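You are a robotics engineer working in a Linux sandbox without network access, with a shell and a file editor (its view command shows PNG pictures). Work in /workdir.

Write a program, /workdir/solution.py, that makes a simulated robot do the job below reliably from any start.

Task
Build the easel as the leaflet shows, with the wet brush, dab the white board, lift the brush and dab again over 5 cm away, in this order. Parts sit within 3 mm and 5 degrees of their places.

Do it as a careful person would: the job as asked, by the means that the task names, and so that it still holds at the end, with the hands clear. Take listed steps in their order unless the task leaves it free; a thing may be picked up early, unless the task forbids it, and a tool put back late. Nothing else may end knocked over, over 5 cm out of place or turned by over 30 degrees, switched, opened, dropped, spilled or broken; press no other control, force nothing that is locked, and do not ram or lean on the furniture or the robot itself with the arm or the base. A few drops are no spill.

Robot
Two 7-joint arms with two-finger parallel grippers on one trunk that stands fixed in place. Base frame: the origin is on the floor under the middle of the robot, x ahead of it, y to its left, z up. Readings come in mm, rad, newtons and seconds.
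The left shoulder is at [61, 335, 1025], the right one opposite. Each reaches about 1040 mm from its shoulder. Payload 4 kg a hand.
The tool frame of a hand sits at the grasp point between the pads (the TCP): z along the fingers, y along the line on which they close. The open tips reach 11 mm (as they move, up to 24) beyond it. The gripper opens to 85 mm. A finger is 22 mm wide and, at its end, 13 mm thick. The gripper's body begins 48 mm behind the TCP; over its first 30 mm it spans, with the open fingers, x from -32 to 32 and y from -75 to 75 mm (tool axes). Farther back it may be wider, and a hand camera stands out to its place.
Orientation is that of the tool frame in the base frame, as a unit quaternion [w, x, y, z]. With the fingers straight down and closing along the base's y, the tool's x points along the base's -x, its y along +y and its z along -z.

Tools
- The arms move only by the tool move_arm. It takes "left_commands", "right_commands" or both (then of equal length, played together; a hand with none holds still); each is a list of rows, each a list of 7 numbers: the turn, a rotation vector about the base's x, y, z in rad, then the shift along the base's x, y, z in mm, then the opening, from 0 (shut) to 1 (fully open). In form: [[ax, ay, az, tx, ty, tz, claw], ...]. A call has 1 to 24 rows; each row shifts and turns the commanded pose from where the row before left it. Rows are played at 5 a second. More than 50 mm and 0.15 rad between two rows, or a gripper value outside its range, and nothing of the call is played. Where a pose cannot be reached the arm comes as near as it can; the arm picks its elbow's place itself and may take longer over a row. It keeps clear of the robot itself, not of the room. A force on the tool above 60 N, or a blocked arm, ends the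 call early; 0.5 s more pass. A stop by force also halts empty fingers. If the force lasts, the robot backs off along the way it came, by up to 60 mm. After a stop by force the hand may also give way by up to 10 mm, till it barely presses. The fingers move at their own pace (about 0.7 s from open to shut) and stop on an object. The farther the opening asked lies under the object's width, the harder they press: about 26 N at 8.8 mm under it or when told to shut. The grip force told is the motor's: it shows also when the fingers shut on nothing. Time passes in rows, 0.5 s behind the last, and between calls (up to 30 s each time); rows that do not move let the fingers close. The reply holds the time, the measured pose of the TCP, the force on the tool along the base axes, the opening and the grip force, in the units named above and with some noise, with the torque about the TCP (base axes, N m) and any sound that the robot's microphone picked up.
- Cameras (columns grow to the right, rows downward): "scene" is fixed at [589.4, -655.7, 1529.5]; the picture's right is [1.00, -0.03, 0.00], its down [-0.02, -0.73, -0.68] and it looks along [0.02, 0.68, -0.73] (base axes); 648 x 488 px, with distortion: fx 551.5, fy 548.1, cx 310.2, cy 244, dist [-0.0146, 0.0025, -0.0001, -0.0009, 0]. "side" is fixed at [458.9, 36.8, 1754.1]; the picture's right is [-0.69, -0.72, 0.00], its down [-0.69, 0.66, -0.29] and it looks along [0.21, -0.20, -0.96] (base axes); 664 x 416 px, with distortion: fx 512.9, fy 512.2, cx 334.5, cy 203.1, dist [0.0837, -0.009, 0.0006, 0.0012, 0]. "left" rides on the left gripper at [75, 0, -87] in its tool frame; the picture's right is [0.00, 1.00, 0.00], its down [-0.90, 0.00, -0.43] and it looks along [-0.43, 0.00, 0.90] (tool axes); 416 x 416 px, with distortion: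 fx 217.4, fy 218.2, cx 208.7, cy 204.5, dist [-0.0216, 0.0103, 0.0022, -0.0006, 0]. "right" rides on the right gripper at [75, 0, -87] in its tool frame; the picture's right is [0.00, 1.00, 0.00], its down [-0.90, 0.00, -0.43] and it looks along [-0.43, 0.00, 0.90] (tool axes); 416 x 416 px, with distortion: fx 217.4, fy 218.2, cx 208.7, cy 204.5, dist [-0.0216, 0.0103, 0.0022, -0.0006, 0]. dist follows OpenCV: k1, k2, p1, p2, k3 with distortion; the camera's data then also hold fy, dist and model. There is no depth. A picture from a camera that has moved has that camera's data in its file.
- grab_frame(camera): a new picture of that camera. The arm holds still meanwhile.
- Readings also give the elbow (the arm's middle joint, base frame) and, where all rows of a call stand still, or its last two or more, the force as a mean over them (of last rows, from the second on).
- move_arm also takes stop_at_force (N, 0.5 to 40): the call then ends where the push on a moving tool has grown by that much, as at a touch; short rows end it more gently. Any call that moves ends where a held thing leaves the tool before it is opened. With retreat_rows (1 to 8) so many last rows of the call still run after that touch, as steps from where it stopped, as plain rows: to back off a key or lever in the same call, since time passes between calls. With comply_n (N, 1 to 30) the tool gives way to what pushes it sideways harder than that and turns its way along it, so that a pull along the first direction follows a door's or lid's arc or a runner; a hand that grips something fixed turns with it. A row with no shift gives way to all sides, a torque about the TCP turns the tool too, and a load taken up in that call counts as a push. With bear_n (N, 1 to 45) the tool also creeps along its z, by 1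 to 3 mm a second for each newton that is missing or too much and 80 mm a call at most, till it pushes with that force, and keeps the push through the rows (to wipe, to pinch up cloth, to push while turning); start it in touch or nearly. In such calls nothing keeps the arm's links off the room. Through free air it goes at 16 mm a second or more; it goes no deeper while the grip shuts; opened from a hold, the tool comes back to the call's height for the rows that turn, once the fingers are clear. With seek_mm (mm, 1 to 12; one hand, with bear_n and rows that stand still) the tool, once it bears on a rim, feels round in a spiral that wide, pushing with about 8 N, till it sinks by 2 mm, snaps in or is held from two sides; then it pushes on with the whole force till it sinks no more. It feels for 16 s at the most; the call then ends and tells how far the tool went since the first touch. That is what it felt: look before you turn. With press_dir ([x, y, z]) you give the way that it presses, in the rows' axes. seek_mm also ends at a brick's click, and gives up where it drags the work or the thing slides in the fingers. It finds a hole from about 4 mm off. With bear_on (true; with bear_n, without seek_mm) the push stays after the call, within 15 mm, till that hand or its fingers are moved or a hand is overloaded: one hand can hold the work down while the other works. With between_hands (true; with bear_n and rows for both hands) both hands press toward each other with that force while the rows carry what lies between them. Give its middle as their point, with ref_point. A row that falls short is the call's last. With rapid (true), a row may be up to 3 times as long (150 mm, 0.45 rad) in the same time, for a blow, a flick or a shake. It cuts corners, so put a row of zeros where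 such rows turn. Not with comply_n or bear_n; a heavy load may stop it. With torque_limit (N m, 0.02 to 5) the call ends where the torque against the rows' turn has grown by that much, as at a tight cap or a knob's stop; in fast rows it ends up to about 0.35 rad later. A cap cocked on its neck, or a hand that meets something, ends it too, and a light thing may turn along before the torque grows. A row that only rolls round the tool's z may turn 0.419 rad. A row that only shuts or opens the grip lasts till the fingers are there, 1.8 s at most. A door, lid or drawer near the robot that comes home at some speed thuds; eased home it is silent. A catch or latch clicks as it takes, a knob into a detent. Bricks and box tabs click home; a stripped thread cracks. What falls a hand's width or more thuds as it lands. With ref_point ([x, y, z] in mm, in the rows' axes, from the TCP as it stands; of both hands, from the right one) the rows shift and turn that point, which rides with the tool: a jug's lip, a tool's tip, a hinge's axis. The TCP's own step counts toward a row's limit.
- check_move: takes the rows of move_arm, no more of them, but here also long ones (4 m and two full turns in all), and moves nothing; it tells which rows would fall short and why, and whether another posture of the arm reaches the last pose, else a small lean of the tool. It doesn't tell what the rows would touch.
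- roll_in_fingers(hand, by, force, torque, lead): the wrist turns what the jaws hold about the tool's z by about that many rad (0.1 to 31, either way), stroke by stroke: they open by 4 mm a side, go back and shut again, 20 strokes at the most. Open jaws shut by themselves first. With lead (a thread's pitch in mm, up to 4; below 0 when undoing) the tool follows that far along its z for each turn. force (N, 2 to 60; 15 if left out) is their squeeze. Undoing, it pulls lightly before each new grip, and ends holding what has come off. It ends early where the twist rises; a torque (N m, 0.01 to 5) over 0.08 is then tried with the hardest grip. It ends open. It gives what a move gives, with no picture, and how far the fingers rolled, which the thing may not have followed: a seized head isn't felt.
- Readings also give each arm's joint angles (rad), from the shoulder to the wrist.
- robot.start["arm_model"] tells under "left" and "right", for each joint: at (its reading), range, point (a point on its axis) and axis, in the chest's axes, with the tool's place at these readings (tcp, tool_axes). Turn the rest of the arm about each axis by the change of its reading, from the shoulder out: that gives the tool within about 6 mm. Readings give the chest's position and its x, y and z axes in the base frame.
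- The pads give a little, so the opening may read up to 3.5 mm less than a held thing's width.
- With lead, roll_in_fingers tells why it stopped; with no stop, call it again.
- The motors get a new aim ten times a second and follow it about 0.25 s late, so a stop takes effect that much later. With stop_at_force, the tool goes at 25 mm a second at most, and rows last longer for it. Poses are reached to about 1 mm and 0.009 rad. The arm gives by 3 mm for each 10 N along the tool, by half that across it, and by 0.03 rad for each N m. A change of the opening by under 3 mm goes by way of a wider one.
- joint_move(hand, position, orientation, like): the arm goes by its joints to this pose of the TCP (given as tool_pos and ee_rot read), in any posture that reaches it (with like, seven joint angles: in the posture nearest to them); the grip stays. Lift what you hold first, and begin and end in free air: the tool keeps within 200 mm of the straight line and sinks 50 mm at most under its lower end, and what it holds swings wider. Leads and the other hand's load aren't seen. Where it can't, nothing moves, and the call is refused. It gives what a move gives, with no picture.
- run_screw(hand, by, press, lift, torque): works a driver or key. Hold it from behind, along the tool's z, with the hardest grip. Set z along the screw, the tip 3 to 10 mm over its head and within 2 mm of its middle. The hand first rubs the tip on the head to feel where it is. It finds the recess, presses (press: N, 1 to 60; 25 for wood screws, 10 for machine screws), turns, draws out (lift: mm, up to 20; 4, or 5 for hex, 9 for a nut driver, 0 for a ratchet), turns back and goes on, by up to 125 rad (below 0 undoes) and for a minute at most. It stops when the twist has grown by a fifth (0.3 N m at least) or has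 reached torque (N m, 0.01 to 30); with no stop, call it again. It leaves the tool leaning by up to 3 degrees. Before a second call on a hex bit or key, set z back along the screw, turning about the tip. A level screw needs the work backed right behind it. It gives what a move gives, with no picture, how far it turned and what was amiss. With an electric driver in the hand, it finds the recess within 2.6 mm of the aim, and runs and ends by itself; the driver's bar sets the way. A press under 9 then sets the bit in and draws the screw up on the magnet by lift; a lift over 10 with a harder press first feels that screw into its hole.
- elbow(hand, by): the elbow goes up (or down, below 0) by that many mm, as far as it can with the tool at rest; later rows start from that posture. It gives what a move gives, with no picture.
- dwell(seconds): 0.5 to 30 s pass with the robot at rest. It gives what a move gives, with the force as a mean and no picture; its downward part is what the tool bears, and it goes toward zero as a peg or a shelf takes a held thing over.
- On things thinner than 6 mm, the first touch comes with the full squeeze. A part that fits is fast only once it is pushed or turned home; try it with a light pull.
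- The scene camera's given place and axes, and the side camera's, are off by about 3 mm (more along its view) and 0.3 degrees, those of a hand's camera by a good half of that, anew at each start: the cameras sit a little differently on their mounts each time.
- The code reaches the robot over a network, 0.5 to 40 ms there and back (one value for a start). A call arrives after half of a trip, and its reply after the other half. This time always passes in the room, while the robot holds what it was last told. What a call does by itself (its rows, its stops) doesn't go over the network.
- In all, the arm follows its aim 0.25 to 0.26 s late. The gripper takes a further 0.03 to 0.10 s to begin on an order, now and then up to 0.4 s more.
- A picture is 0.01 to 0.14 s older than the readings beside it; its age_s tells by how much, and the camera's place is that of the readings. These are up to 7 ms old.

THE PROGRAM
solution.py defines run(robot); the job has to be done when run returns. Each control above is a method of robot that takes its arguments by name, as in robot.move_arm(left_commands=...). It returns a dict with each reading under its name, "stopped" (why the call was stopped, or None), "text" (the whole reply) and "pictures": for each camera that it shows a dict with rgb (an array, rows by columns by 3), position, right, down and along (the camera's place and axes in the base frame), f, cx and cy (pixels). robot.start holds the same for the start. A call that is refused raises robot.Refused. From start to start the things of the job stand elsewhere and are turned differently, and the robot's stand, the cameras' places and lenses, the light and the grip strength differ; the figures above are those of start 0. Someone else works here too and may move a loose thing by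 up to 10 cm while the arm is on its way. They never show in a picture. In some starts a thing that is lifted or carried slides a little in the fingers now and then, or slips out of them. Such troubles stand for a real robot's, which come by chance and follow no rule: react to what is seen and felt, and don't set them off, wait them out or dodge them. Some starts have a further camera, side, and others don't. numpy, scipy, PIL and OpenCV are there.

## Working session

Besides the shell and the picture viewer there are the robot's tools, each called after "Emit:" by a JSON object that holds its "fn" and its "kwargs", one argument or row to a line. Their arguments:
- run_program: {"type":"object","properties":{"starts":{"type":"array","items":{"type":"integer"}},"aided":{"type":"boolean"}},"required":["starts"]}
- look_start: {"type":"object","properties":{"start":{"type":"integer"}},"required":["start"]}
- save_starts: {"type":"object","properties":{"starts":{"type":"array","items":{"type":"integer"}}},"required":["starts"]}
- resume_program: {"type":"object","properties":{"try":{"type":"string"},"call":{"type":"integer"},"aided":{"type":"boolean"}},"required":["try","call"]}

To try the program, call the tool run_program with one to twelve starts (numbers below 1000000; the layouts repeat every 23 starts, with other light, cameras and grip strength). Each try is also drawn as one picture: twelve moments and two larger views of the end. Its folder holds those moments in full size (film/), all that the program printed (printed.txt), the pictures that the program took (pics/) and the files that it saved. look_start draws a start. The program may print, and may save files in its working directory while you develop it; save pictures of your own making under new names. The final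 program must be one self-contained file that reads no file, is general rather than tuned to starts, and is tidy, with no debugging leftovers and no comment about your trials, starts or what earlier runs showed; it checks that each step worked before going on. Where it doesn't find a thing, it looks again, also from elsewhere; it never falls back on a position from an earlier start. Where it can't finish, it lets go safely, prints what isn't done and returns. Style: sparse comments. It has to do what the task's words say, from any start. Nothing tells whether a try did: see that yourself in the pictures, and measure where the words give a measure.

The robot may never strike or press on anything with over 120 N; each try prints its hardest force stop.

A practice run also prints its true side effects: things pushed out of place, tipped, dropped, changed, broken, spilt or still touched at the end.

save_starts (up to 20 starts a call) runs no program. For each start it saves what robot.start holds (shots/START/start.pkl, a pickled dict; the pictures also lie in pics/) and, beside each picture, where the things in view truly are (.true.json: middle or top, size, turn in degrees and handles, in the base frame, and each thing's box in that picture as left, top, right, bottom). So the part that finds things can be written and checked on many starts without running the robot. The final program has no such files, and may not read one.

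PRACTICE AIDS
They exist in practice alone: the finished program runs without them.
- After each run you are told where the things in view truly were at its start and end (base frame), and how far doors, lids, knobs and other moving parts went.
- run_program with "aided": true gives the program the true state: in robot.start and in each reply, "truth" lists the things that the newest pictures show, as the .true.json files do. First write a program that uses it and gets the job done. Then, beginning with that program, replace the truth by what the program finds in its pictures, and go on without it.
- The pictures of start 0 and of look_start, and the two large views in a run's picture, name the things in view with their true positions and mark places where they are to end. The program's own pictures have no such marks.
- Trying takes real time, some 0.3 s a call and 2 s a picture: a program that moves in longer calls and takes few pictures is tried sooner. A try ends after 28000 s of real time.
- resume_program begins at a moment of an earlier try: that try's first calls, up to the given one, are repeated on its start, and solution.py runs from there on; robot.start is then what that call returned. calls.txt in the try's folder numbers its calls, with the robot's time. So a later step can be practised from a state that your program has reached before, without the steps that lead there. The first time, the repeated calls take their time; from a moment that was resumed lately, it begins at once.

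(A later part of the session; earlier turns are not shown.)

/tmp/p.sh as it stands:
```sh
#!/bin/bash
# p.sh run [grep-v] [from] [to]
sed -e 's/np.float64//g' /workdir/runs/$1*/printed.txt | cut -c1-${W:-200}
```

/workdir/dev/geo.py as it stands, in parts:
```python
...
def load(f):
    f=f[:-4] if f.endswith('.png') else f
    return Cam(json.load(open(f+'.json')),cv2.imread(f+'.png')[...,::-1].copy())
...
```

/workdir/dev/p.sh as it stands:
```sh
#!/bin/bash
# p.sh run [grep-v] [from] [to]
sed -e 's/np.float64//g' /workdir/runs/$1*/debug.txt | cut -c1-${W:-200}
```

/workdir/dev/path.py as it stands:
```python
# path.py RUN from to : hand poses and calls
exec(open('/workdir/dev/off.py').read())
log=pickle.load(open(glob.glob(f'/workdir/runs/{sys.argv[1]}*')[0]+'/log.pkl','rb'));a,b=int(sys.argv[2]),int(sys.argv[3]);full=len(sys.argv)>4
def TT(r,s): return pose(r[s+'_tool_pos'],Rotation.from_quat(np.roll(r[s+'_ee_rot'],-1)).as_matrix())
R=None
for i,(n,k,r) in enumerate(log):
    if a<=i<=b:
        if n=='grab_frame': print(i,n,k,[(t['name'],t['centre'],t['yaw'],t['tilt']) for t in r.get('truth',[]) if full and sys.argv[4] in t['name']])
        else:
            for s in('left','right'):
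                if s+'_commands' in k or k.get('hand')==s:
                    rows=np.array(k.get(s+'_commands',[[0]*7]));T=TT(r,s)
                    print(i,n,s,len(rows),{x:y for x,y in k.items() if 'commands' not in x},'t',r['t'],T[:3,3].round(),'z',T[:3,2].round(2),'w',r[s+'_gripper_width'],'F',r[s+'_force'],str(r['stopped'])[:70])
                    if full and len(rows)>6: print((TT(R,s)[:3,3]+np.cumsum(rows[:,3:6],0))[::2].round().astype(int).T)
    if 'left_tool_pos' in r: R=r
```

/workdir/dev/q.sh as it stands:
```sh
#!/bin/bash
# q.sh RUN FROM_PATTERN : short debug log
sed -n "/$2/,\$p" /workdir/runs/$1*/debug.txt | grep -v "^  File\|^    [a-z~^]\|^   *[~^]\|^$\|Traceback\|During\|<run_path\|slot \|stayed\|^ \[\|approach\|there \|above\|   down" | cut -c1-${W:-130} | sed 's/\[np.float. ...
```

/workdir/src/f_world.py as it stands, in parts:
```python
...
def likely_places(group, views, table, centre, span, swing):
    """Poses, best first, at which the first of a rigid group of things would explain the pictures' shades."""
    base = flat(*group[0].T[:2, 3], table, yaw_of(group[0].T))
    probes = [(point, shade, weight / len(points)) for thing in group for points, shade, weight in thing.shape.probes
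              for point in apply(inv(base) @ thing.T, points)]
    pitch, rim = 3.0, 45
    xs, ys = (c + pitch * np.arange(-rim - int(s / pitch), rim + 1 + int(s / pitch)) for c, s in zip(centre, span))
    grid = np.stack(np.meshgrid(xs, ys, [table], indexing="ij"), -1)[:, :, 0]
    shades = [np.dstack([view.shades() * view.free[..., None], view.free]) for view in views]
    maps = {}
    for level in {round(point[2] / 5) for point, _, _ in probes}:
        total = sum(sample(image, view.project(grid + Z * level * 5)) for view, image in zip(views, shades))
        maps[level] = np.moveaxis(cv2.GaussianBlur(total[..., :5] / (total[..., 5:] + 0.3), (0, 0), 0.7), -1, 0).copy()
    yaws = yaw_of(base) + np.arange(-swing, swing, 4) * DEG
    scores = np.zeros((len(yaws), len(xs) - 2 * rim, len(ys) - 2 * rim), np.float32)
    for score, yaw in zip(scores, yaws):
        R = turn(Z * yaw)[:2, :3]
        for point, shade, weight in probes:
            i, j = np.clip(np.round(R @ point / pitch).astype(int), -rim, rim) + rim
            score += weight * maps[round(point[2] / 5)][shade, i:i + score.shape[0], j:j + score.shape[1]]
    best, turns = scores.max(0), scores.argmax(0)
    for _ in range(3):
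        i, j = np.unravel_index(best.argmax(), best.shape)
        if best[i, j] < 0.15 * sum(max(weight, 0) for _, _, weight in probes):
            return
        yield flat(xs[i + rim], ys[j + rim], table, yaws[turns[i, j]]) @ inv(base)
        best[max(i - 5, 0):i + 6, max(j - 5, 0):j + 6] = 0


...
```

Emit:
{"fn": "run_program", "kwargs": {
  "starts": [37,39,41,42,43,44,45,55,58,48,49,51],
  "aided": true
}}

```text
start 37: the program ran to its end; ended at 692 s after 343 calls; force stops 0; side effects: none; picture: runs/041_start37/film.png
truly, at the start (base frame, mm): easel foot middle [657.0, 137.0, 752.0], turned 91.0 degrees; easel cheek middle [630.0, 342.0, 827.0], turned -79.0 degrees; easel cheek middle [638.0, 301.0, 827.0], turned -79.0 degrees; cross bar middle [645.0, 259.0, 764.0], turned 11.0 degrees; white board middle [816.0, 36.0, 848.0], turned -93.0 degrees; wet brush middle [592.0, -51.0, 768.0], turned -80.0 degrees; brush rest middle [592.0, -51.0, 755.0], turned -80.0 degrees; grey joint bracket middle [575.0, -300.0, 756.0], turned -90.0 degrees; mixing slab middle [695.0, -95.0, 746.0], turned -90.0 degrees; easel parts holder middle [637.0, 301.0, 749.0], turned -79.0 degrees; mini canvas middle [600.0, 535.0, 748.0], turned -85.0 degrees
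truly, at the end (base frame, mm): easel foot middle [649.0, 93.0, 752.0], turned -101.0 degrees; easel cheek middle [659.0, 137.0, 828.0], turned -101.0 degrees; easel cheek middle [642.0, 48.0, 828.0], turned -101.0 degrees; cross bar middle [679.0, 88.0, 824.0], turned 79.0 degrees; white board middle [648.0, 92.0, 888.0], turned -101.0 degrees; wet brush middle [592.0, -52.0, 768.0], turned -81.0 degrees; arm turntable middle [590.0, -495.0, 753.0], turned -90.0 degrees; grey joint bracket middle [575.0, -385.0, 756.0], turned -90.0 degrees; grey joint bracket middle [575.0, -300.0, 756.0], turned -90.0 degrees; blue servo middle [685.0, -405.0, 760.0], turned -90.0 degrees; blue servo middle [705.0, -495.0, 760.0], turned -90.0 degrees; mini canvas middle [600.0, 535.0, 748.0], turned -85.0 degrees; test stand middle [640.0, -716.0, 841.0], turned -90.0 degrees; blue servo middle [685.0, -315.0, 760.0], turned -90.0 degrees; forearm link middle [794.0, -499.0, 768.0], turned -90.0 degrees

start 39: the program ran to its end; ended at 519 s after 299 calls; force stops 0; side effects: none; picture: runs/041_start39/film.png
truly, at the start (base frame, mm): easel foot middle [641.0, 61.0, 752.0], turned -105.0 degrees; easel cheek middle [655.0, 303.0, 827.0], turned -87.0 degrees; easel cheek middle [657.0, 261.0, 827.0], turned -87.0 degrees; cross bar middle [658.0, 219.0, 764.0], turned 3.0 degrees; white board middle [831.0, -15.0, 848.0], turned -56.0 degrees; wet brush middle [604.0, -136.0, 768.0], turned -100.0 degrees; easel parts holder middle [656.0, 261.0, 749.0], turned -87.0 degrees; brush rest middle [604.0, -136.0, 755.0], turned -100.0 degrees; mini canvas middle [650.0, 485.0, 748.0], turned -85.0 degrees; grey joint bracket middle [625.0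, -350.0, 756.0], turned -90.0 degrees; mixing slab middle [745.0, -145.0, 746.0], turned -90.0 degrees
truly, at the end (base frame, mm): easel foot middle [626.0, 63.0, 752.0], turned -96.0 degrees; easel cheek middle [632.0, 108.0, 828.0], turned -96.0 degrees; easel cheek middle [623.0, 18.0, 828.0], turned -96.0 degrees; cross bar middle [656.0, 60.0, 824.0], turned 84.0 degrees; white board middle [625.0, 62.0, 888.0], turned -96.0 degrees; wet brush middle [603.0, -136.0, 768.0], turned -100.0 degrees; arm turntable middle [640.0, -545.0, 753.0], turned -90.0 degrees; mini canvas middle [650.0, 485.0, 748.0], turned -85.0 degrees; grey joint bracket middle [625.0, -435.0, 756.0], turned -90.0 degrees; test stand middle [690.0, -766.0, 841.0], turned -90.0 degrees; blue servo middle [755.0, -545.0, 760.0], turned -90.0 degrees; grey joint bracket middle [625.0, -350.0, 756.0], turned -90.0 degrees; blue servo middle [735.0, -455.0, 760.0], turned -90.0 degrees; paint set middle [760.0, 475.0, 749.0], turned -94.0 degrees; easel parts holder middle [656.0, 261.0, 749.0], turned -88.0 degrees

start 41: the program ran to its end; ended at 1518 s after 808 calls; force stops 0; side effects: easel board is still touched; picture: runs/041_start41/film.png
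truly, at the start (base frame, mm): easel foot middle [705.0, -46.0, 752.0], turned 49.0 degrees; easel cheek middle [609.0, 214.0, 827.0], turned -106.0 degrees; easel cheek middle [597.0, 173.0, 827.0], turned -106.0 degrees; cross bar middle [585.0, 133.0, 764.0], turned -16.0 degrees; white board middle [850.0, -281.0, 848.0], turned -111.0 degrees; wet brush middle [595.0, -284.0, 768.0], turned -92.0 degrees; brush rest middle [595.0, -284.0, 755.0], turned -92.0 degrees; easel parts holder middle [596.0, 173.0, 749.0], turned -106.0 degrees; mixing slab middle [695.0, -245.0, 746.0], turned -90.0 degrees; grey joint bracket middle [575.0, -450.0, 756.0], turned -90.0 degrees
truly, at the end (base frame, mm): easel foot middle [570.0, -32.0, 752.0], turned -89.0 degrees; easel cheek middle [570.0, 17.0, 828.0], turned -89.0 degrees; easel cheek middle [573.0, -68.0, 839.0], turned -94.0 degrees; cross bar middle [601.0, -27.0, 830.0], turned -88.0 degrees; white board middle [568.0, -34.0, 940.0], turned -89.0 degrees; wet brush middle [595.0, -284.0, 768.0], turned -92.0 degrees; brush rest middle [595.0, -284.0, 755.0], turned -92.0 degrees; mixing slab middle [695.0, -245.0, 746.0], turned -90.0 degrees; easel parts holder middle [596.0, 173.0, 749.0], turned -106.0 degrees; white board holder middle [845.0, -280.0, 765.0], turned -125.0 degrees; grey joint bracket middle [575.0, -450.0, 756.0], turned -90.0 degrees; blue servo middle [685.0, -465.0, 760.0], turned -90.0 degrees; long link middle [794.0, -465.0, 790.0], turned -90.0 degrees
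FAIL Trouble('the board does not go into its place') attempt>attempt>install>seat

start 42: the program ran to its end; ended at 665 s after 348 calls; force stops 0; side effects: none; picture: runs/041_start42/film.png
truly, at the start (base frame, mm): easel foot middle [695.0, 70.0, 752.0], turned 159.0 degrees; easel cheek middle [585.0, 319.0, 827.0], turned -65.0 degrees; easel cheek middle [603.0, 281.0, 827.0], turned -65.0 degrees; cross bar middle [620.0, 242.0, 764.0], turned 25.0 degrees; white board middle [844.0, -113.0, 848.0], turned -100.0 degrees; wet brush middle [542.0, -117.0, 768.0], turned -81.0 degrees; easel parts holder middle [602.0, 280.0, 749.0], turned -65.0 degrees; brush rest middle [542.0, -117.0, 755.0], turned -81.0 degrees; mini canvas middle [600.0, 535.0, 748.0], turned -85.0 degrees; paint set middle [710.0, 525.0, 749.0], turned -94.0 degrees; grey joint bracket middle [575.0, -300.0, 756.0], turned -90.0 degrees; mixing slab middle [695.0, -95.0, 746.0], turned -90.0 degrees
truly, at the end (base frame, mm): easel foot middle [616.0, 80.0, 752.0], turned -102.0 degrees; easel cheek middle [627.0, 124.0, 828.0], turned -102.0 degrees; easel cheek middle [608.0, 35.0, 828.0], turned -102.0 degrees; cross bar middle [646.0, 74.0, 824.0], turned -102.0 degrees; white board middle [615.0, 80.0, 888.0], turned -102.0 degrees; wet brush middle [543.0, -118.0, 768.0], turned -80.0 degrees; arm turntable middle [590.0, -495.0, 753.0], turned -90.0 degrees; mini canvas middle [600.0, 535.0, 748.0], turned -85.0 degrees; grey joint bracket middle [575.0, -385.0, 756.0], turned -90.0 degrees; grey joint bracket middle [575.0, -300.0, 756.0], turned -90.0 degrees; blue servo middle [685.0, -405.0, 760.0], turned -90.0 degrees; blue servo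 middle [705.0, -495.0, 760.0], turned -90.0 degrees; paint set middle [710.0, 525.0, 749.0], turned -94.0 degrees; easel parts holder middle [602.0, 280.0, 749.0], turned -65.0 degrees; test stand middle [640.0, -716.0, 841.0], turned -90.0 degrees; blue servo middle [685.0, -315.0, 760.0], turned -90.0 degrees

start 43: the program ran to its end; ended at 766 s after 419 calls; force stops 0; side effects: none; picture: runs/041_start43/film.png
truly, at the start (base frame, mm): easel foot middle [676.0, 30.0, 752.0], turned 88.0 degrees; easel cheek middle [615.0, 247.0, 827.0], turned -89.0 degrees; easel cheek middle [616.0, 205.0, 827.0], turned -89.0 degrees; cross bar middle [615.0, 163.0, 764.0], turned 1.0 degrees; white board middle [839.0, -179.0, 848.0], turned -89.0 degrees; wet brush middle [570.0, -124.0, 768.0], turned -87.0 degrees; easel parts holder middle [615.0, 205.0, 749.0], turned -89.0 degrees; mini canvas middle [600.0, 435.0, 748.0], turned -85.0 degrees; brush rest middle [570.0, -124.0, 755.0], turned -87.0 degrees; paint set middle [710.0, 425.0, 749.0], turned -94.0 degrees; grey joint bracket middle [575.0, -400.0, 756.0], turned -90.0 degrees; mixing slab middle [695.0, -195.0, 746.0], turned -90.0 degrees
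truly, at the end (base frame, mm): easel foot middle [574.0, 12.0, 752.0], turned -96.0 degrees; easel cheek middle [580.0, 57.0, 828.0], turned -96.0 degrees; easel cheek middle [570.0, -32.0, 828.0], turned -96.0 degrees; cross bar middle [604.0, 9.0, 824.0], turned 84.0 degrees; white board middle [573.0, 11.0, 888.0], turned -96.0 degrees; wet brush middle [569.0, -125.0, 768.0], turned -87.0 degrees; mini canvas middle [600.0, 435.0, 748.0], turned -85.0 degrees; paint set middle [710.0, 425.0, 749.0], turned -94.0 degrees; grey joint bracket middle [575.0, -485.0, 756.0], turned -90.0 degrees; arm turntable middle [590.0, -595.0, 753.0], turned -90.0 degrees

start 44: the program ran to its end; ended at 705 s after 319 calls; force stops 0; side effects: none; picture: runs/041_start44/film.png
truly, at the start (base frame, mm): easel foot middle [609.0, 14.0, 752.0], turned -161.0 degrees; easel cheek middle [683.0, 276.0, 827.0], turned -125.0 degrees; easel cheek middle [659.0, 241.0, 827.0], turned -125.0 degrees; cross bar middle [634.0, 207.0, 764.0], turned -35.0 degrees; white board middle [804.0, -129.0, 848.0], turned -75.0 degrees; wet brush middle [575.0, -234.0, 768.0], turned -90.0 degrees; brush rest middle [575.0, -234.0, 755.0], turned -90.0 degrees; grey joint bracket middle [575.0, -400.0, 756.0], turned -90.0 degrees; mixing slab middle [695.0, -195.0, 746.0], turned -90.0 degrees; easel parts holder middle [658.0, 242.0, 749.0], turned -125.0 degrees; mini canvas middle [600.0, 435.0, 748.0], turned -85.0 degrees; blue servo middle [685.0, -415.0, 760.0], turned -90.0 degrees; grey joint bracket middle [575.0, -485.0, 756.0], turned -90.0 degrees; white board holder middle [804.0, -129.0, 765.0], turned -75.0 degrees; paint set middle [710.0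, 425.0, 749.0], turned -94.0 degrees; long link middle [794.0, -415.0, 790.0], turned -90.0 degrees
truly, at the end (base frame, mm): easel foot middle [589.0, 21.0, 752.0], turned -100.0 degrees; easel cheek middle [599.0, 65.0, 828.0], turned -100.0 degrees; easel cheek middle [582.0, -23.0, 828.0], turned -100.0 degrees; cross bar middle [619.0, 16.0, 824.0], turned -100.0 degrees; white board middle [588.0, 20.0, 888.0], turned -101.0 degrees; wet brush middle [576.0, -237.0, 768.0], turned -90.0 degrees; grey joint bracket middle [575.0, -485.0, 756.0], turned -90.0 degrees; grey joint bracket middle [575.0, -400.0, 756.0], turned -90.0 degrees; mini canvas middle [600.0, 435.0, 748.0], turned -85.0 degrees; arm turntable middle [590.0, -595.0, 753.0], turned -90.0 degrees; blue servo middle [685.0, -505.0, 760.0], turned -90.0 degrees; blue servo middle [685.0, -415.0, 760.0], turned -90.0 degrees; blue servo middle [705.0, -595.0, 760.0], turned -90.0 degrees; paint set middle [710.0, 425.0, 749.0], turned -94.0 degrees; brush rest middle [575.0, -234.0, 755.0], turned -90.0 degrees; short link middle [794.0, -480.0, 781.0], turned -90.0 degrees

start 45: the program ran to its end; ended at 1831 s after 930 calls; force stops 0; side effects: none; picture: runs/041_start45/film.png
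truly, at the start (base frame, mm): easel foot middle [687.0, -56.0, 752.0], turned 174.0 degrees; easel cheek middle [633.0, 211.0, 827.0], turned -62.0 degrees; easel cheek middle [653.0, 174.0, 827.0], turned -62.0 degrees; cross bar middle [672.0, 137.0, 764.0], turned 28.0 degrees; white board middle [871.0, -253.0, 848.0], turned -118.0 degrees; wet brush middle [580.0, -202.0, 768.0], turned -92.0 degrees; brush rest middle [580.0, -202.0, 755.0], turned -92.0 degrees; mixing slab middle [745.0, -245.0, 746.0], turned -90.0 degrees
truly, at the end (base frame, mm): easel foot middle [620.0, -3.0, 752.0], turned -90.0 degrees; easel cheek middle [621.0, 42.0, 828.0], turned -90.0 degrees; easel cheek middle [621.0, -49.0, 828.0], turned -89.0 degrees; cross bar middle [650.0, -3.0, 824.0], turned 90.0 degrees; white board middle [619.0, -3.0, 888.0], turned -90.0 degrees; wet brush middle [485.0, 34.0, 902.0], turned 0.0 degrees; easel parts holder middle [652.0, 173.0, 749.0], turned -61.0 degrees; mini canvas middle [650.0, 385.0, 748.0], turned -85.0 degrees; brush rest middle [580.0, -202.0, 755.0], turned -92.0 degrees; paint set middle [760.0, 375.0, 749.0], turned -94.0 degrees; mixing slab middle [745.0, -245.0, 746.0], turned -90.0 degrees
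FAIL Trouble('the brush leaves no mark on the board') attempt>attempt>dab

start 55: the program ran to its end; ended at 708 s after 361 calls; force stops 0; side effects: none; picture: runs/041_start55/film.png
truly, at the start (base frame, mm): easel foot middle [689.0, -33.0, 752.0], turned 85.0 degrees; easel cheek middle [675.0, 214.0, 827.0], turned -97.0 degrees; easel cheek middle [670.0, 172.0, 827.0], turned -97.0 degrees; cross bar middle [664.0, 131.0, 764.0], turned -7.0 degrees; white board middle [854.0, -189.0, 848.0], turned -93.0 degrees; wet brush middle [621.0, -265.0, 768.0], turned -72.0 degrees; brush rest middle [621.0, -265.0, 755.0], turned -72.0 degrees
truly, at the end (base frame, mm): easel foot middle [617.0, -28.0, 752.0], turned -87.0 degrees; easel cheek middle [616.0, 18.0, 828.0], turned -87.0 degrees; easel cheek middle [621.0, -73.0, 828.0], turned -87.0 degrees; cross bar middle [647.0, -26.0, 824.0], turned -87.0 degrees; white board middle [616.0, -28.0, 888.0], turned -87.0 degrees; wet brush middle [621.0, -268.0, 768.0], turned -73.0 degrees; grey joint bracket middle [625.0, -535.0, 756.0], turned -90.0 degrees; grey joint bracket middle [625.0, -450.0, 756.0], turned -90.0 degrees; arm turntable middle [640.0, -645.0, 753.0], turned -90.0 degrees; blue servo middle [735.0, -465.0, 760.0], turned -90.0 degrees; blue servo middle [735.0, -555.0, 760.0], turned -90.0 degrees; brush rest middle [621.0, -265.0, 755.0], turned -72.0 degrees

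start 58: the program ran to its end; ended at 666 s after 352 calls; force stops 0; side effects: none; picture: runs/041_start58/film.png
truly, at the start (base frame, mm): easel foot middle [694.0, 66.0, 752.0], turned 71.0 degrees; easel cheek middle [707.0, 313.0, 827.0], turned -73.0 degrees; easel cheek middle [719.0, 273.0, 827.0], turned -73.0 degrees; cross bar middle [730.0, 232.0, 764.0], turned 17.0 degrees; white board middle [893.0, -163.0, 848.0], turned -55.0 degrees; wet brush middle [620.0, -173.0, 768.0], turned -91.0 degrees; brush rest middle [620.0, -173.0, 755.0], turned -91.0 degrees; grey joint bracket middle [625.0, -350.0, 756.0], turned -90.0 degrees; mixing slab middle [745.0, -145.0, 746.0], turned -90.0 degrees; easel parts holder middle [718.0, 272.0, 749.0], turned -73.0 degrees; mini canvas middle [650.0, 485.0, 748.0], turned -85.0 degrees
truly, at the end (base frame, mm): easel foot middle [620.0, 73.0, 752.0], turned -95.0 degrees; easel cheek middle [625.0, 118.0, 828.0], turned -95.0 degrees; easel cheek middle [617.0, 28.0, 828.0], turned -95.0 degrees; cross bar middle [650.0, 70.0, 824.0], turned 85.0 degrees; white board middle [619.0, 72.0, 888.0], turned -95.0 degrees; wet brush middle [619.0, -174.0, 768.0], turned -92.0 degrees; mini canvas middle [650.0, 485.0, 748.0], turned -85.0 degrees; paint set middle [760.0, 475.0, 749.0], turned -94.0 degrees

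start 48: the program ran to its end; ended at 931 s after 393 calls; force stops 0; side effects: none; picture: runs/041_start48/film.png
truly, at the start (base frame, mm): easel foot middle [637.0, 0.0, 752.0], turned 13.0 degrees; easel cheek middle [630.0, 218.0, 827.0], turned -101.0 degrees; easel cheek middle [622.0, 177.0, 827.0], turned -101.0 degrees; cross bar middle [613.0, 136.0, 764.0], turned -11.0 degrees; white board middle [809.0, -154.0, 848.0], turned -94.0 degrees; wet brush middle [593.0, -233.0, 768.0], turned -93.0 degrees; easel parts holder middle [621.0, 177.0, 749.0], turned -101.0 degrees; mini canvas middle [600.0, 435.0, 748.0], turned -85.0 degrees; brush rest middle [593.0, -233.0, 755.0], turned -93.0 degrees; paint set middle [710.0, 425.0, 749.0], turned -94.0 degrees; mixing slab middle [695.0, -195.0, 746.0], turned -90.0 degrees; grey joint bracket middle [575.0, -400.0, 756.0], turned -90.0 degrees
truly, at the end (base frame, mm): easel foot middle [568.0, -29.0, 752.0], turned -96.0 degrees; easel cheek middle [574.0, 16.0, 828.0], turned -96.0 degrees; easel cheek middle [564.0, -73.0, 828.0], turned -96.0 degrees; cross bar middle [598.0, -32.0, 824.0], turned -96.0 degrees; white board middle [567.0, -29.0, 888.0], turned -96.0 degrees; wet brush middle [592.0, -233.0, 768.0], turned -94.0 degrees; grey joint bracket middle [575.0, -485.0, 756.0], turned -90.0 degrees; grey joint bracket middle [575.0, -400.0, 756.0], turned -90.0 degrees; arm turntable middle [590.0, -595.0, 753.0], turned -90.0 degrees; blue servo middle [685.0, -505.0, 760.0], turned -90.0 degrees; blue servo middle [685.0, -415.0, 760.0], turned -90.0 degrees; blue servo middle [705.0, -595.0, 760.0], turned -90.0 degrees; mini canvas middle [600.0,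 435.0, 748.0], turned -85.0 degrees; brush rest middle [593.0, -233.0, 755.0], turned -93.0 degrees; short link middle [794.0, -480.0, 781.0], turned -90.0 degrees; long link middle [794.0, -415.0, 790.0], turned -90.0 degrees

start 49: the program ran to its end; ended at 524 s after 283 calls; force stops 0; side effects: none; picture: runs/041_start49/film.png
truly, at the start (base frame, mm): easel foot middle [592.0, 19.0, 752.0], turned -147.0 degrees; easel cheek middle [659.0, 243.0, 827.0], turned -86.0 degrees; easel cheek middle [662.0, 201.0, 827.0], turned -86.0 degrees; cross bar middle [664.0, 159.0, 764.0], turned 4.0 degrees; white board middle [824.0, -145.0, 848.0], turned -118.0 degrees; wet brush middle [551.0, -195.0, 768.0], turned -113.0 degrees; brush rest middle [551.0, -195.0, 755.0], turned -113.0 degrees; mixing slab middle [695.0, -195.0, 746.0], turned -90.0 degrees; grey joint bracket middle [575.0, -400.0, 756.0], turned -90.0 degrees; easel parts holder middle [661.0, 201.0, 749.0], turned -86.0 degrees; blue servo middle [685.0, -415.0, 760.0], turned -90.0 degrees; mini canvas middle [600.0, 435.0, 748.0], turned -85.0 degrees; grey joint bracket middle [575.0, -485.0, 756.0], turned -90.0 degrees; white board holder middle [824.0, -145.0, 765.0], turned -118.0 degrees; long link middle [794.0, -415.0, 790.0], turned -90.0 degrees; paint set middle [710.0, 425.0, 749.0], turned -94.0 degrees
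truly, at the end (base frame, mm): easel foot middle [589.0, 24.0, 752.0], turned -98.0 degrees; easel cheek middle [597.0, 70.0, 828.0], turned -98.0 degrees; easel cheek middle [584.0, -20.0, 828.0], turned -98.0 degrees; cross bar middle [619.0, 21.0, 824.0], turned 82.0 degrees; white board middle [589.0, 26.0, 888.0], turned -98.0 degrees; wet brush middle [550.0, -198.0, 768.0], turned -113.0 degrees; grey joint bracket middle [575.0, -485.0, 756.0], turned -90.0 degrees; grey joint bracket middle [575.0, -400.0, 756.0], turned -90.0 degrees; arm turntable middle [590.0, -595.0, 753.0], turned -90.0 degrees; blue servo middle [685.0, -505.0, 760.0], turned -90.0 degrees; blue servo middle [685.0, -415.0, 760.0], turned -90.0 degrees; blue servo middle [705.0, -595.0, 760.0], turned -90.0 degrees; mini canvas middle [600.0, 435.0, 748.0], turned -85.0 degrees; short link middle [794.0, -480.0, 781.0], turned -90.0 degrees; long link middle [794.0, -415.0, 790.0], turned -90.0 degrees; brush rest middle [551.0, -195.0, 755.0], turned -113.0 degrees

start 51: the program ran to its end; ended at 534 s after 278 calls; force stops 0; side effects: none; picture: runs/041_start51/film.png
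truly, at the start (base frame, mm): easel foot middle [675.0, 14.0, 752.0], turned -1.0 degrees; easel cheek middle [647.0, 244.0, 827.0], turned -79.0 degrees; easel cheek middle [655.0, 202.0, 827.0], turned -79.0 degrees; cross bar middle [662.0, 161.0, 764.0], turned 11.0 degrees; white board middle [805.0, -140.0, 848.0], turned -90.0 degrees; wet brush middle [572.0, -187.0, 768.0], turned -103.0 degrees; easel parts holder middle [654.0, 202.0, 749.0], turned -79.0 degrees; brush rest middle [572.0, -187.0, 755.0], turned -103.0 degrees; mini canvas middle [600.0, 435.0, 748.0], turned -85.0 degrees; grey joint bracket middle [575.0, -400.0, 756.0], turned -90.0 degrees; paint set middle [710.0, 425.0, 749.0], turned -94.0 degrees; mixing slab middle [695.0, -195.0, 746.0], turned -90.0 degrees
truly, at the end (base frame, mm): easel foot middle [577.0, 18.0, 752.0], turned -102.0 degrees; easel cheek middle [588.0, 62.0, 828.0], turned -102.0 degrees; easel cheek middle [569.0, -27.0, 828.0], turned -102.0 degrees; cross bar middle [606.0, 11.0, 824.0], turned 78.0 degrees; white board middle [576.0, 18.0, 888.0], turned -102.0 degrees; wet brush middle [571.0, -189.0, 768.0], turned -103.0 degrees; grey joint bracket middle [575.0, -485.0, 756.0], turned -90.0 degrees; grey joint bracket middle [575.0, -400.0, 756.0], turned -90.0 degrees; mini canvas middle [600.0, 435.0, 748.0], turned -85.0 degrees; arm turntable middle [590.0, -595.0, 753.0], turned -90.0 degrees; blue servo middle [685.0, -505.0, 760.0], turned -90.0 degrees; blue servo middle [685.0, -415.0, 760.0], turned -90.0 degrees; blue servo middle [705.0, -595.0, 760.0], turned -90.0 degrees; paint set middle [710.0, 425.0, 749.0], turned -94.0 degrees; short link middle [794.0, -480.0, 781.0],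 turned -90.0 degrees; long link middle [794.0, -415.0, 790.0], turned -90.0 degrees
```

```bash
cd /workdir; python dev/ev.py 041 | cut -c1-110 | awk '/^041/{n=0} {n++; if(n<10) print}'; grep -c Setback runs/041*/debug.txt | tr '\n' ' '; W=150 dev/p.sh 041_start41 | sed -n '/== bar/,$p' | head -42
```

```text
041_start37
   [(343, 'check')]
   foot@104 easel foot moved [56.  1.  0.  0.]
   foot@105 easel foot moved [23.  0.  0.  1.]
   board@261 white board holder moved [-1.  0.  0. -7.]
041_start39
   [(299, 'check')]
   c1@142 easel cheek slid [-4.2  0.2  4.9]
   bar@189 cross bar slid [ 0.4 -0.2  3.1]
041_start41
   [(259, 'bar')]
   end@278 white board holder moved [ -6.   2.   0. -13.]
   end@285 white board slid [ 62.8  -1.5 -14.8]
   end@289 white board slid [ 3.5  1.  -1.8]
   end@312 white board slid [ 0.1 -3.  -0.3]
   end@382 white board moved [ -1.   5. -23.   6.]
041_start42
   [(348, 'check')]
   bar@177 LOST left stopped in row 8 (left hand): the held thing left the tool; the commanded pose is now the
   bar@218 cross bar slid [1.4 0.5 5. ]
   board@272 white board holder moved [-2.  0.  0. -7.]
   back@323 wet brush slid [-2.5 -0.4  0.8]
041_start43
   [(419, 'check')]
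   board@293 white board holder moved [ -3.  -3.   0. -20.]
041_start44
   [(319, 'check')]
   c1@119 easel cheek slid [-17.1  -0.1  20.9]
   c1@125 LOST left stopped in row 8 (left hand): the held thing left the tool; the commanded pose is now the 
   c1@182 easel cheek slid [-1.6 -0.   2.2]
   bar@216 cross bar slid [0.5 0.2 4.6]
   back@296 wet brush slid [-3.6 -0.2  1. ]
041_start45
   [(721, 'd0')]
   foot@46 easel foot moved [-26.  28.   0.  -2.]
   foot@49 easel foot moved [-7.  7.  0. -1.]
   board@636 white board holder moved [-3.  1.  0. -8.]
041_start48
   [(393, 'check')]
   c1@174 LOST left stopped in row 8 (left hand): the held thing left the tool; the commanded pose is now the 
   board@310 white board holder moved [-5. -1.  0. -7.]
   board@311 white board slid [-40.2   0.   19.1]
   board@321 white board slid [-6.7  0.4  0.1]
041_start49
   [(283, 'check')]
   board@213 white board slid [-2.9  0.3  4.5]
   back@260 wet brush slid [-4.   0.   0.3]
041_start51
   [(278, 'check')]
   c1@142 easel cheek slid [-3.9  0.5  5. ]
   bar@176 cross bar slid [-0.5 -0.2  2.5]
   board@205 white board holder moved [ -1.  -1.   0. -11.]
041_start55
   [(361, 'check')]
   foot@87 easel foot moved [ 49. -36.   0.  -3.]
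   bar@248 cross bar slid [-0.4 -0.7  2.7]
   board@280 white board holder moved [ -2.  -1.   0. -16.]
   d0@321 wet brush slid [-2.8  0.3  0.3]
   back@336 wet brush slid [-2.6 -0.4  1.2]
041_start58
   [(352, 'check')]
runs/041_start37/debug.txt:0 runs/041_start39/debug.txt:0 runs/041_start41/debug.txt:6 runs/041_start42/debug.txt:1 runs/041_start43/debug.txt:0 runs/041_start44/debug.txt:1 runs/041_start45/debug.txt:9 runs/041_start48/debug.txt:1 runs/041_start49/debug.txt:0 runs/041_start51/debug.txt:0 runs/041_start55/debug.txt:0 runs/041_start58/debug.txt:0 == bar call 259 t 523 cpu 121 [(0.76), (0.85), (0.74), (0.92), 0.79]
   slot board 0.66 [ 0.04 -0.02 -0.01 -0.    0.   -0.03]
   stayed board holder 0.7 [ 66.  75. 104. 156.] [-1.36 -0.6  -0.    0.11]
   there board 0.66 [103. 156.]
   hold board right 159 3.8 -14.0 4 [-0.59  1.19 -1.38  0.71 -2.42 -1.33  0.87]
   slot board 0.62 [ 0.19  0.03 -0.    0.04  0.01 -0.18]
   stayed board holder 0.69 [100. 118.  89. 142.] [ 0.13 -0.73 -0.   -0.2 ]
   there board 0.62 [ 89. 142.]
   approach None [ 0.57  0.2   0.87  0.04 -0.04 -0.06] [-0.3 -0.1  0.4]
   width 3.9 [-1.5  0.4  0.5]
   lifted None 3.9 [ 0.1  0.5 -1.1]
   load board 211 0.72 [-0.42 -2.82  1.39 -0.26 -0.82 -0.05]
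   stayed foot 0.7 [194. 280.  37.  76. 110. 158. 113. 131.] [-0.22 -0.08  0.    0.09]
   load board 0 0.11 [ 0. -0.  0. -0.  0.  0.]
   stayed foot 0.75 [195. 280.  47.  76. 128. 156. 115. 137.] [ 0.45  0.11 -0.   -0.26]
   load board 0 0.09 [ 0.  0.  0. -0.  0.  0.]
   stayed foot 0.74 [190. 278.  47.  75. 127. 157. 110. 131.] [-0.11 -0.08 -0.    0.03]
   load board 7 0.09 [ 1.9  12.86  0.33  0.13  2.29 -0.16]
   above [ 0.38 -0.26 -0.21 -0.51  0.42 26.09]
   down [-0.32 -0.13 -0.18 -0.74 -1.24  5.61] [ 0.9 -0.4  0.4]
   stayed foot 0.76 [206. 282.  50.  77. 121. 156. 119. 138.] [ 0.06  0.11 -0.   -0.03]
   load board 0 0.05 [ 0.  0.  0.  0.  0. -0.]
   above [ 0.01 -0.12 -0.18 -0.46  0.39 25.23]
   down [-0.16  0.2  -0.11 -1.06 -1.    6.67] [ 0.5 -1.3  0.8]
   stayed foot 0.76 [203. 282.  51.  76. 124. 158. 115. 131.] [ 0.07  0.13 -0.    0.09]
   load board 0 0.04 [ 0.  0. -0.  0.  0.  0.]
   above [-0.09 -0.28  0.01 -2.67 -2.1  24.09]
   down [-0.65  0.14 -0.02 -3.06 -2.34  2.64] [ 0.6 -1.2 -0.6]
   load board 0 0.08 [-0. -0.  0. -0.  0. -0.]
   seated [-0.65  0.14 -0.02 -3.06 -2.34  2.64] [ 0.6 -1.2 -0.6]
   stayed foot 0.76 [202. 278.  48.  75. 121. 158. 116. 131.] [-0.02  0.18 -0.   -0.12]
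   load board 0 0.07 [-0. -0.  0.  0. -0.  0.]
   above [ 0.06 -0.4  -0.06  0.19 -0.36 25.2 ]
   down [-0.53  0.13  0.11 -1.04 -1.85  3.51] [ 0.6 -0.7 -0.7]
   stayed foot 0.77 [206. 282.  52.  76. 124. 158. 119. 137.] [-0.09 -0.43 -0.    0.08]
   load board 21 0.04 [-0.16 -2.62 -1.76  0.08 -0.11 -0.06]
   above [ 0.31  0.01  0.13 -2.21  0.1  26.  ]
   down [-0.53 -0.16  0.06 -1.35 -1.44  5.68] [ 1.1 -0.8  0. ]
   stayed foot 0.74 [198. 277.  49.  76. 121. 157. 115. 138.] [ 0.2   0.35 -0.   -0.11]
   load board 0 0.04 [ 0.  0.  0. -0. -0. -0.]
   above [ 0.06 -0.44 -0.27 -2.43 -0.45 25.24]
   down [-0.55  0.2   0.1  -2.56 -2.41  3.44] [ 1.1 -1.4  0.4]
```

```bash
cd /workdir && T=2 N=34 W=150 dev/q.sh 041_start45 "== board"
```

```text
== board call 652 t 1525 cpu 419 
   hold brush right 26 0.9 0.0 11 [ 0.2   0.76 -0.09  1.47  0.09  0.92  1.21]
   width 10.7 [-0.7  0.1 -0.5]
   lifted None 10.7 [ 0.3 -0.8 -0.4]
   load brush 97 0.79 [-0.26  0.13 -1.59 -0.04 -2.55  0.  ]
   load brush 75 0.87 [ 0.55  0.21  2.12 -0.03  2.35  0.  ]
   dab [ -1.08 -34.21  90.08] [-0.2 -0.3 -0.3]
   paint 1.0 0 0.23 0.31
   mark None
   load brush 77 0.88 [ 0.24 -0.14  0.   -0.04 -0.02  0.  ]
   dab [  1.36 -35.15  89.49] [-1.   0.9  1.3]
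   paint 1.0 0 0.23 0.31
   mark None
   load brush 78 0.88 [ 0.05  0.29  0.1   0.01 -0.02  0.  ]
   dab [  2.08 -34.45  89.5 ] [-0.6  0.2  0.2]
   paint 1.0 0 0.21 0.3
   mark None
   load brush 78 0.88 [-0.07 -0.3  -0.1  -0.02  0.51  0.  ]
   dab [  3.79 -34.93  90.76] [-1.3 -0.4 -0.2]
   paint 1.0 0 0.23 0.32
   mark None
Setback: the brush leaves no mark on the board.
   load brush 77 0.78 [ 0.02 -0.02 -1.66  0.03  0.31 -0.  ]
   load brush 81 0.9 [ 0.03  0.05  1.65 -0.08 -0.41  0.  ]
   dab [ -0.68 -34.23  90.14] [-1.3  0.9 -0.1]
   paint 1.0 0 0.22 0.34
   mark None
   load brush 80 0.9 [-0.03 -0.23  0.18 -0.08  0.07  0.  ]
   dab [  0.83 -35.09  90.96] [-1.2 -0.2  0.7]
   paint 1.0 47 0.18 0.33
   mark [ -2.3  -32.31  89.91]
== d0 call 721 t 1611 cpu 430 
   load brush 52 0.72 [ 0.18  0.22 -0.16  0.06  0.15 -0.  ]
   dab [-0.53 37.07 90.22] [-1.3  0.6  0.2]
```

```bash
cd /workdir && grep -n "Setback\|^==" runs/041_start45/debug.txt | cut -c1-150; sed -n '1,/== foot/p' runs/041_start45/debug.txt | grep -v "^  File\|^    [a-z~^]\|^   *[~^]\|^$\|Traceback\|<run_path\|   part " | cut -c1-150 | head -50
```

```text
1:== survey call 42 t 106 cpu 32 [0.92, 0.82, 0.78, 0.87, [np.float64(0.96), np.float64(0.79), np.float64(0.74), np.float64(0.87)], (-1, 0.51, 6.1), (
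27:== foot call 112 t 244 cpu 49 [np.float64(0.98), np.float64(0.85), np.float64(0.84), np.float64(0.86), 0.53, 0.09, 0.1, np.float64(0.97), np.float6
51:== c0 call 142 t 292 cpu 57 [np.float64(0.98), np.float64(0.81), np.float64(0.83), np.float64(0.86)]
74:== c1 call 176 t 352 cpu 71 [np.float64(0.8), np.float64(0.87), np.float64(0.81), np.float64(0.75), 0.69]
158:Setback: the cross bar could not be picked up.
254:Setback: the cross bar could not be picked up.
358:== bar call 623 t 1460 cpu 395 [np.float64(0.76), np.float64(0.88), np.float64(0.82), np.float64(0.85), 0.76, 0.63, np.float64(0.78), np.float64(0
378:== board call 652 t 1525 cpu 419 [np.float64(0.82), np.float64(0.76), np.float64(0.84), np.float64(0.82)]
408:Setback: the brush leaves no mark on the board.
427:== d0 call 721 t 1611 cpu 430 [np.float64(0.89), np.float64(0.74), np.float64(0.97), np.float64(0.86), np.float64(0.89), np.float64(0.74), np.floa
448:Setback: the brush leaves no mark on the board.
477:Setback: the brush leaves no mark on the board.
506:Setback: the brush leaves no mark on the board.
535:Setback: the brush leaves no mark on the board.
564:Setback: the brush leaves no mark on the board.
593:Setback: the brush leaves no mark on the board.
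616:== end call 930 t 1831 cpu 464 [np.float64(0.89), np.float64(0.76), np.float64(0.98), np.float64(0.83), np.float64(0.88), np.float64(0.75), np.flo
== survey call 42 t 106 cpu 32 [0.92, 0.82, 0.78, 0.87, [np.float64(0.96), np.float64(0.79), np.float64(0.74), np.float64(0.87)], (-1, 0.51, 6.1), (-1
   stayed foot 0.09 [ 41. 443.] [-4.37  0.6  -0.   -2.23]
   with overview 0.07
   stayed foot 0.98 [743. 757.] [ 15.31 -13.63  -0.    -1.36]
   foot 9 9 [648.6  -14.55 740.39 171.04  -0.     0.  ] [  5.79  21.82  -0.   -93.26  -0.     0.  ]
   stayed foot 0.76 [187. 247.] [ 0.39 -0.22  0.    0.13]
   squeeze None [ 2.1 13.2  1. ] [ -6.6 -16.8   3.5]
   squeeze None [-14.1  14.4   3.7] [ 16.4 -12.7  -1.2]
   stayed foot 0.95 [718. 757.] [ 2.38 -5.11  0.    0.24]
   foot 10 10 [ 666.56  -20.87  740.39 -129.47   -0.      0.  ] [ 17.19  47.66   0.   -40.51  -0.     0.  ]
   stayed foot 0.91 [254. 279.] [ 0.46 -0.05  0.    0.02]
   squeeze None [-15.5  12.3   8.3] [11.1 -8.9 -0.5]
   squeeze None [-17.5   1.3   2. ] [20.7 -0.9 -3. ]
   stayed foot 0.99 [741. 751.] [-2.43 -0.45  0.   -0.49]
   foot 5 5 [620.16  -3.4  740.39 -89.93  -0.    -0.  ] [-7.44  3.67  0.   -0.45 -0.   -0.  ]
== foot call 112 t 244 cpu 49 [np.float64(0.98), np.float64(0.85), np.float64(0.84), np.float64(0.86), 0.53, 0.09, 0.1, np.float64(0.97), np.float64(0
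```

```bash
cd /workdir && cat dev/sheet.py; cat > dev/pic.py <<'EOF'
# pic.py RUN i[:x0,y0,x1,y1] ... -> out/p.png
import sys,glob,pickle,cv2,numpy as np
log=pickle.load(open(glob.glob(f'/workdir/runs/{sys.argv[1]}*')[0]+'/log.pkl','rb'));ims=[]
for a in sys.argv[2:]:
    i=int(a.split(':')[0])
    while log[i][0]!='grab_frame': i+=1
    n,p=next(iter(log[i][2]['pictures'].items()));im=p['rgb'][...,::-1]
    if ':' in a: x0,y0,x1,y1=map(int,a.split(':')[1].split(','));im=im[y0:y1,x0:x1]
    k=400/im.shape[0];im=cv2.resize(np.ascontiguousarray(im),None,fx=k,fy=k,interpolation=cv2.INTER_CUBIC)[:400];cv2.putText(im,f'{i} {n}',(4,14),0,.5,(0,0,255),1);ims.append(im)
rows=[np.hstack(ims[i:i+3]) for i in range(0,len(ims),3)];w=max(r.shape[1] for r in rows)
cv2.imwrite('/workdir/out/p.png',np.vstack([np.pad(r,((0,0),(0,w-r.shape[1]),(0,0))) for r in rows]))
EOF
python dev/path.py 041_start45 676 722 | grep grab | tr '\n' ' ' | sed "s/grab_frame {'camera'://g; s/} \[\]//g"; python dev/pic.py 041_start45 680 681 700 721 728 920
```

```text
import sys,cv2,numpy as np
def sheet(files,out,cols=3,scale=1.0,labels=None):
    ims=[cv2.imread(f) if isinstance(f,str) else f for f in files]
    ims=[cv2.resize(i,None,fx=scale,fy=scale,interpolation=cv2.INTER_CUBIC if scale>1 else cv2.INTER_AREA) for i in ims]
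    h=max(i.shape[0] for i in ims);w=max(i.shape[1] for i in ims)
    rows=(len(ims)+cols-1)//cols
    S=np.zeros((rows*h,cols*w,3),np.uint8)
    for k,i in enumerate(ims):
        S[k//cols*h:k//cols*h+i.shape[0],k%cols*w:k%cols*w+i.shape[1]]=i
        l=labels[k] if labels else (files[k][-22:] if isinstance(files[k],str) else str(k))
        cv2.putText(S,l,(k%cols*w+3,k//cols*h+14),0,0.45,(0,0,255),1,cv2.LINE_AA)
    cv2.imwrite(out,S)
if __name__=='__main__':
    sheet(sys.argv[4:],sys.argv[1],int(sys.argv[2]),float(sys.argv[3]))
678  'left' 680  'left' 681  'right' 685  'left' 687  'left' 688  'right' 692  'left' 694  'left' 695  'right' 699  'left' 701  'left' 702  'right' 703  'scene' 704  'side' 705  'scene' 706  'side' 709  'left' 710  'right' 714  'left' 716  'left' 717  'right' 721  'left' 
```

View /workdir/out/p.png

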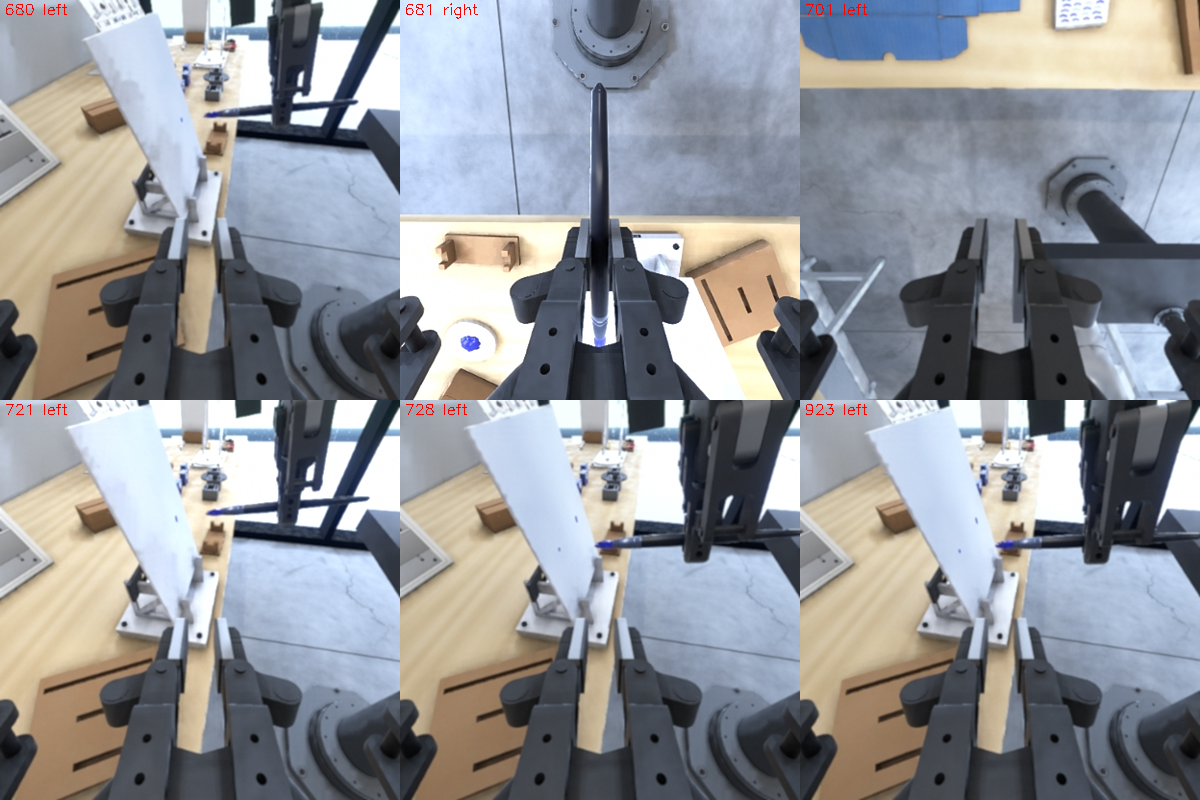

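```bash
cd /workdir && sed -n '75,118p' runs/041_start45/debug.txt | cut -c1-150 | awk '/try/{n++; if(n>4) next} !/try/{n=0} {print}'; sed -n '330,350p' runs/041_start45/debug.txt | cut -c1-130 | grep -v try
```

```text
   slot cross bar 0.74 [-0.22 -0.04 -0.01 -0.   -0.01  0.53]
   stayed parts tray 0.55 [ 55. 172.  70.  94.] [ 0.07 -0.34 -0.    0.25]
   with overview 0.76
   there cross bar 0.74 [70. 94.]
   hold cross bar left 0 0.4 0.0 5 [ 0.33  0.97  0.07  0.94 -0.06  1.23 -0.76]
   slot cross bar 0.26 [-1.05  0.36  0.03  0.01  0.11  2.72]
   stayed parts tray 0.28 [ 49. 149.  23.  93.] [ 0.61  0.51 -0.   -0.45]
   with overview 0.65
   there cross bar 0.27 [25. 93.]
   locate cross bar [672.03 136.69 763.74]
     try 0.86 [531. 618.] [672.22 137.07 763.45] [ 0.47 -0.88 -0.04] [ 0.01 -0.04  1.  ]
     try 0.87 [529. 611.] [672.29 136.97 763.41] [ 0.47 -0.88 -0.04] [ 0.01 -0.04  1.  ]
     try 0.85 [531. 625.] [672.22 137.02 763.52] [ 0.47 -0.88 -0.04] [ 0.01 -0.03  1.  ]
     try 0.85 [532. 623.] [672.24 137.03 763.5 ] [-0.47  0.88  0.04] [ 0.01 -0.04  1.  ]
   slot cross bar 0.75 [ 0.62 -0.11  0.02  0.05 -0.05 -1.24]
   stayed parts tray 0.56 [ 55. 171.  70.  94.] [-0.24 -0.1   0.    0.08]
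   with overview 0.76
   there cross bar 0.75 [70. 94.]
   hold cross bar left 0 0.4 0.0 5 [ 0.3   0.98 -0.04  0.92  0.05  1.26 -0.83]
   slot cross bar 0.25 [-1.09 -0.03  0.07 -0.06  0.01  3.27]
   stayed parts tray 0.29 [ 52. 147.  23.  91.] [ 0.29  0.24 -0.   -0.34]
   with overview 0.65
   there cross bar 0.27 [25. 92.]
   locate cross bar [672.03 136.8  763.52]
     try 0.86 [523. 605.] [672.15 137.15 763.3 ] [ 0.47 -0.88 -0.04] [ 0.01 -0.04  1.  ]
     try 0.86 [521. 603.] [672.22 137.04 763.25] [ 0.47 -0.88 -0.03] [ 0.01 -0.03  1.  ]
     try 0.86 [528. 612.] [672.14 137.14 763.36] [-0.47  0.88  0.03] [ 0.01 -0.03  1.  ]
     try 0.86 [531. 619.] [672.11 137.17 763.41] [ 0.47 -0.88 -0.03] [ 0.01 -0.04  1.  ]
   slot cross bar 0.74 [ 0.62 -0.16  0.02  0.07 -0.04 -1.2 ]
   stayed parts tray 0.55 [ 52. 170.  69.  94.] [-0.12 -0.38  0.    0.07]
   with overview 0.76
   there cross bar 0.74 [69. 94.]
   slot cross bar 0.76 [-0.44 -0.16  0.   -0.01 -0.12  0.86]
   stayed parts tray 0.58 [ 61. 171.  72.  95.] [-0.23 -0.48 -0.    0.06]
   with overview 0.77
   there cross bar 0.76 [70. 92.]
   hold cross bar left 2 0.4 0.0 5 [ 0.14  1.07 -0.54  0.85  0.51  1.37  2.09]
   slot cross bar 0.47 [ 1.41 -0.51  0.09  0.17  0.08 -3.28]
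   stayed parts tray 0.42 [ 53. 150.  43.  91.] [ 0.87 -0.57  0.   -0.02]
   with overview 0.69
   there cross bar 0.48 [45. 93.]
   approach None [-0.31 -0.16  0.09  0.05  0.2   0.02] [ 0.1 -0.3  1.7]
   width 4.7 [-0.8  0.5  0.4]
   lifted None 4.7 [ 0.   0.4 -0.5]
   load cross bar 125 0.85 [ 0.14  1.1   1.95 -0.   -0.86  0.09]
   stayed foot 0.77 [239. 302.  85. 129. 190. 237.] [ 0.09 -0.07  0.    0.14]
   load cross bar 59 0.87 [-0.25 -1.3   0.38 -0.18  0.12 -0.11]
   above [-0.01 -3.02  0.03  1.95 -0.74 24.76]
   down [-0.01 -3.02  0.03  3.35 -0.15 11.16] [-0.1 -0.7  0.7]
   draw [ 0.25 33.6  79.29 90.03 -0.01 -3.18] [ 1.5 -0.3  3.2]
```

```bash
cd /workdir && python dev/path.py 041_start41 276 292 "white board" | grep -v '^ *\[' | cut -c1-125; python dev/pic.py 041_start41 280 284 285 286 288 289
```

```text
276 move_arm right 2 {} t 594.8 [ 789. -365.  976.] z [ 0.33  0.47 -0.82] w 72.5 F [0.6, 0.4, -0.2] None
277 move_arm right 4 {'stop_at_force': 5} t 597.3 [ 804. -344.  940.] z [ 0.33  0.47 -0.82] w 72.5 F [-0.3, -0.1, 0.4] None
278 move_arm right 1 {} t 598.6 [ 804. -344.  941.] z [ 0.33  0.48 -0.82] w 3.9 F [-1.5, 0.4, 0.5] None
279 move_arm right 5 {'stop_at_force': 15} t 602.5 [ 805. -344. 1021.] z [ 0.33  0.46 -0.82] w 3.9 F [0.1, 0.5, -1.1] None
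280 grab_frame {'camera': 'left'} [('white board', [849.0, -282.0, 928.0], -125.0, 90), ('white board holder', [845.0, -280.0
281 grab_frame {'camera': 'right'} [('white board', [849.0, -282.0, 928.0], -125.0, 90), ('white board holder', [845.0, -280.
282 grab_frame {'camera': 'scene'} [('white board', [849.0, -282.0, 928.0], -125.0, 90), ('white board holder', [845.0, -280.
283 grab_frame {'camera': 'side'} [('white board', [849.0, -282.0, 928.0], -125.0, 90), ('white board holder', [845.0, -280.0
284 elbow right 1 {'hand': 'right', 'by': 65.37892083970132} t 605.1 [ 805. -344. 1021.] z [ 0.33  0.46 -0.82] w 3.9 F [-0.5,
285 move_arm right 24 {} t 625.5 [ 916. -183. 1428.] z [0.84 0.51 0.21] w 3.9 F [0.2, -0.8, -1.2] None
286 move_arm right 24 {} t 630.8 [ 592. -108. 1029.] z [-0.22  0.58 -0.78] w 3.9 F [0.3, 0.2, -0.4] None
287 grab_frame {'camera': 'left'} [('white board', [562.0, -90.0, 916.0], -78.0, 75), ('white board holder', [845.0, -280.0, 
288 grab_frame {'camera': 'right'} [('white board', [562.0, -91.0, 916.0], -78.0, 75), ('white board holder', [845.0, -280.0,
289 move_arm right 7 {'stop_at_force': 5} t 638.4 [ 595. -110. 1018.] z [-0.23  0.58 -0.78] w 3.9 F [0.9, -1.3, 0.8] stopped 
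290 move_arm right 3 {'comply_n': 1.5} t 639.5 [ 597. -108. 1025.] z [-0.23  0.59 -0.78] w 3.9 F [-0.4, 1.7, -0.9] None
291 move_arm right 2 {'stop_at_force': 10} t 640.5 [ 593. -110. 1029.] z [-0.22  0.58 -0.78] w 3.9 F [-0.1, 0.2, -1.2] None
292 grab_frame {'camera': 'left'} [('white board', [563.0, -95.0, 916.0], -77.0, 75), ('white board holder', [845.0, -280.0, 
```

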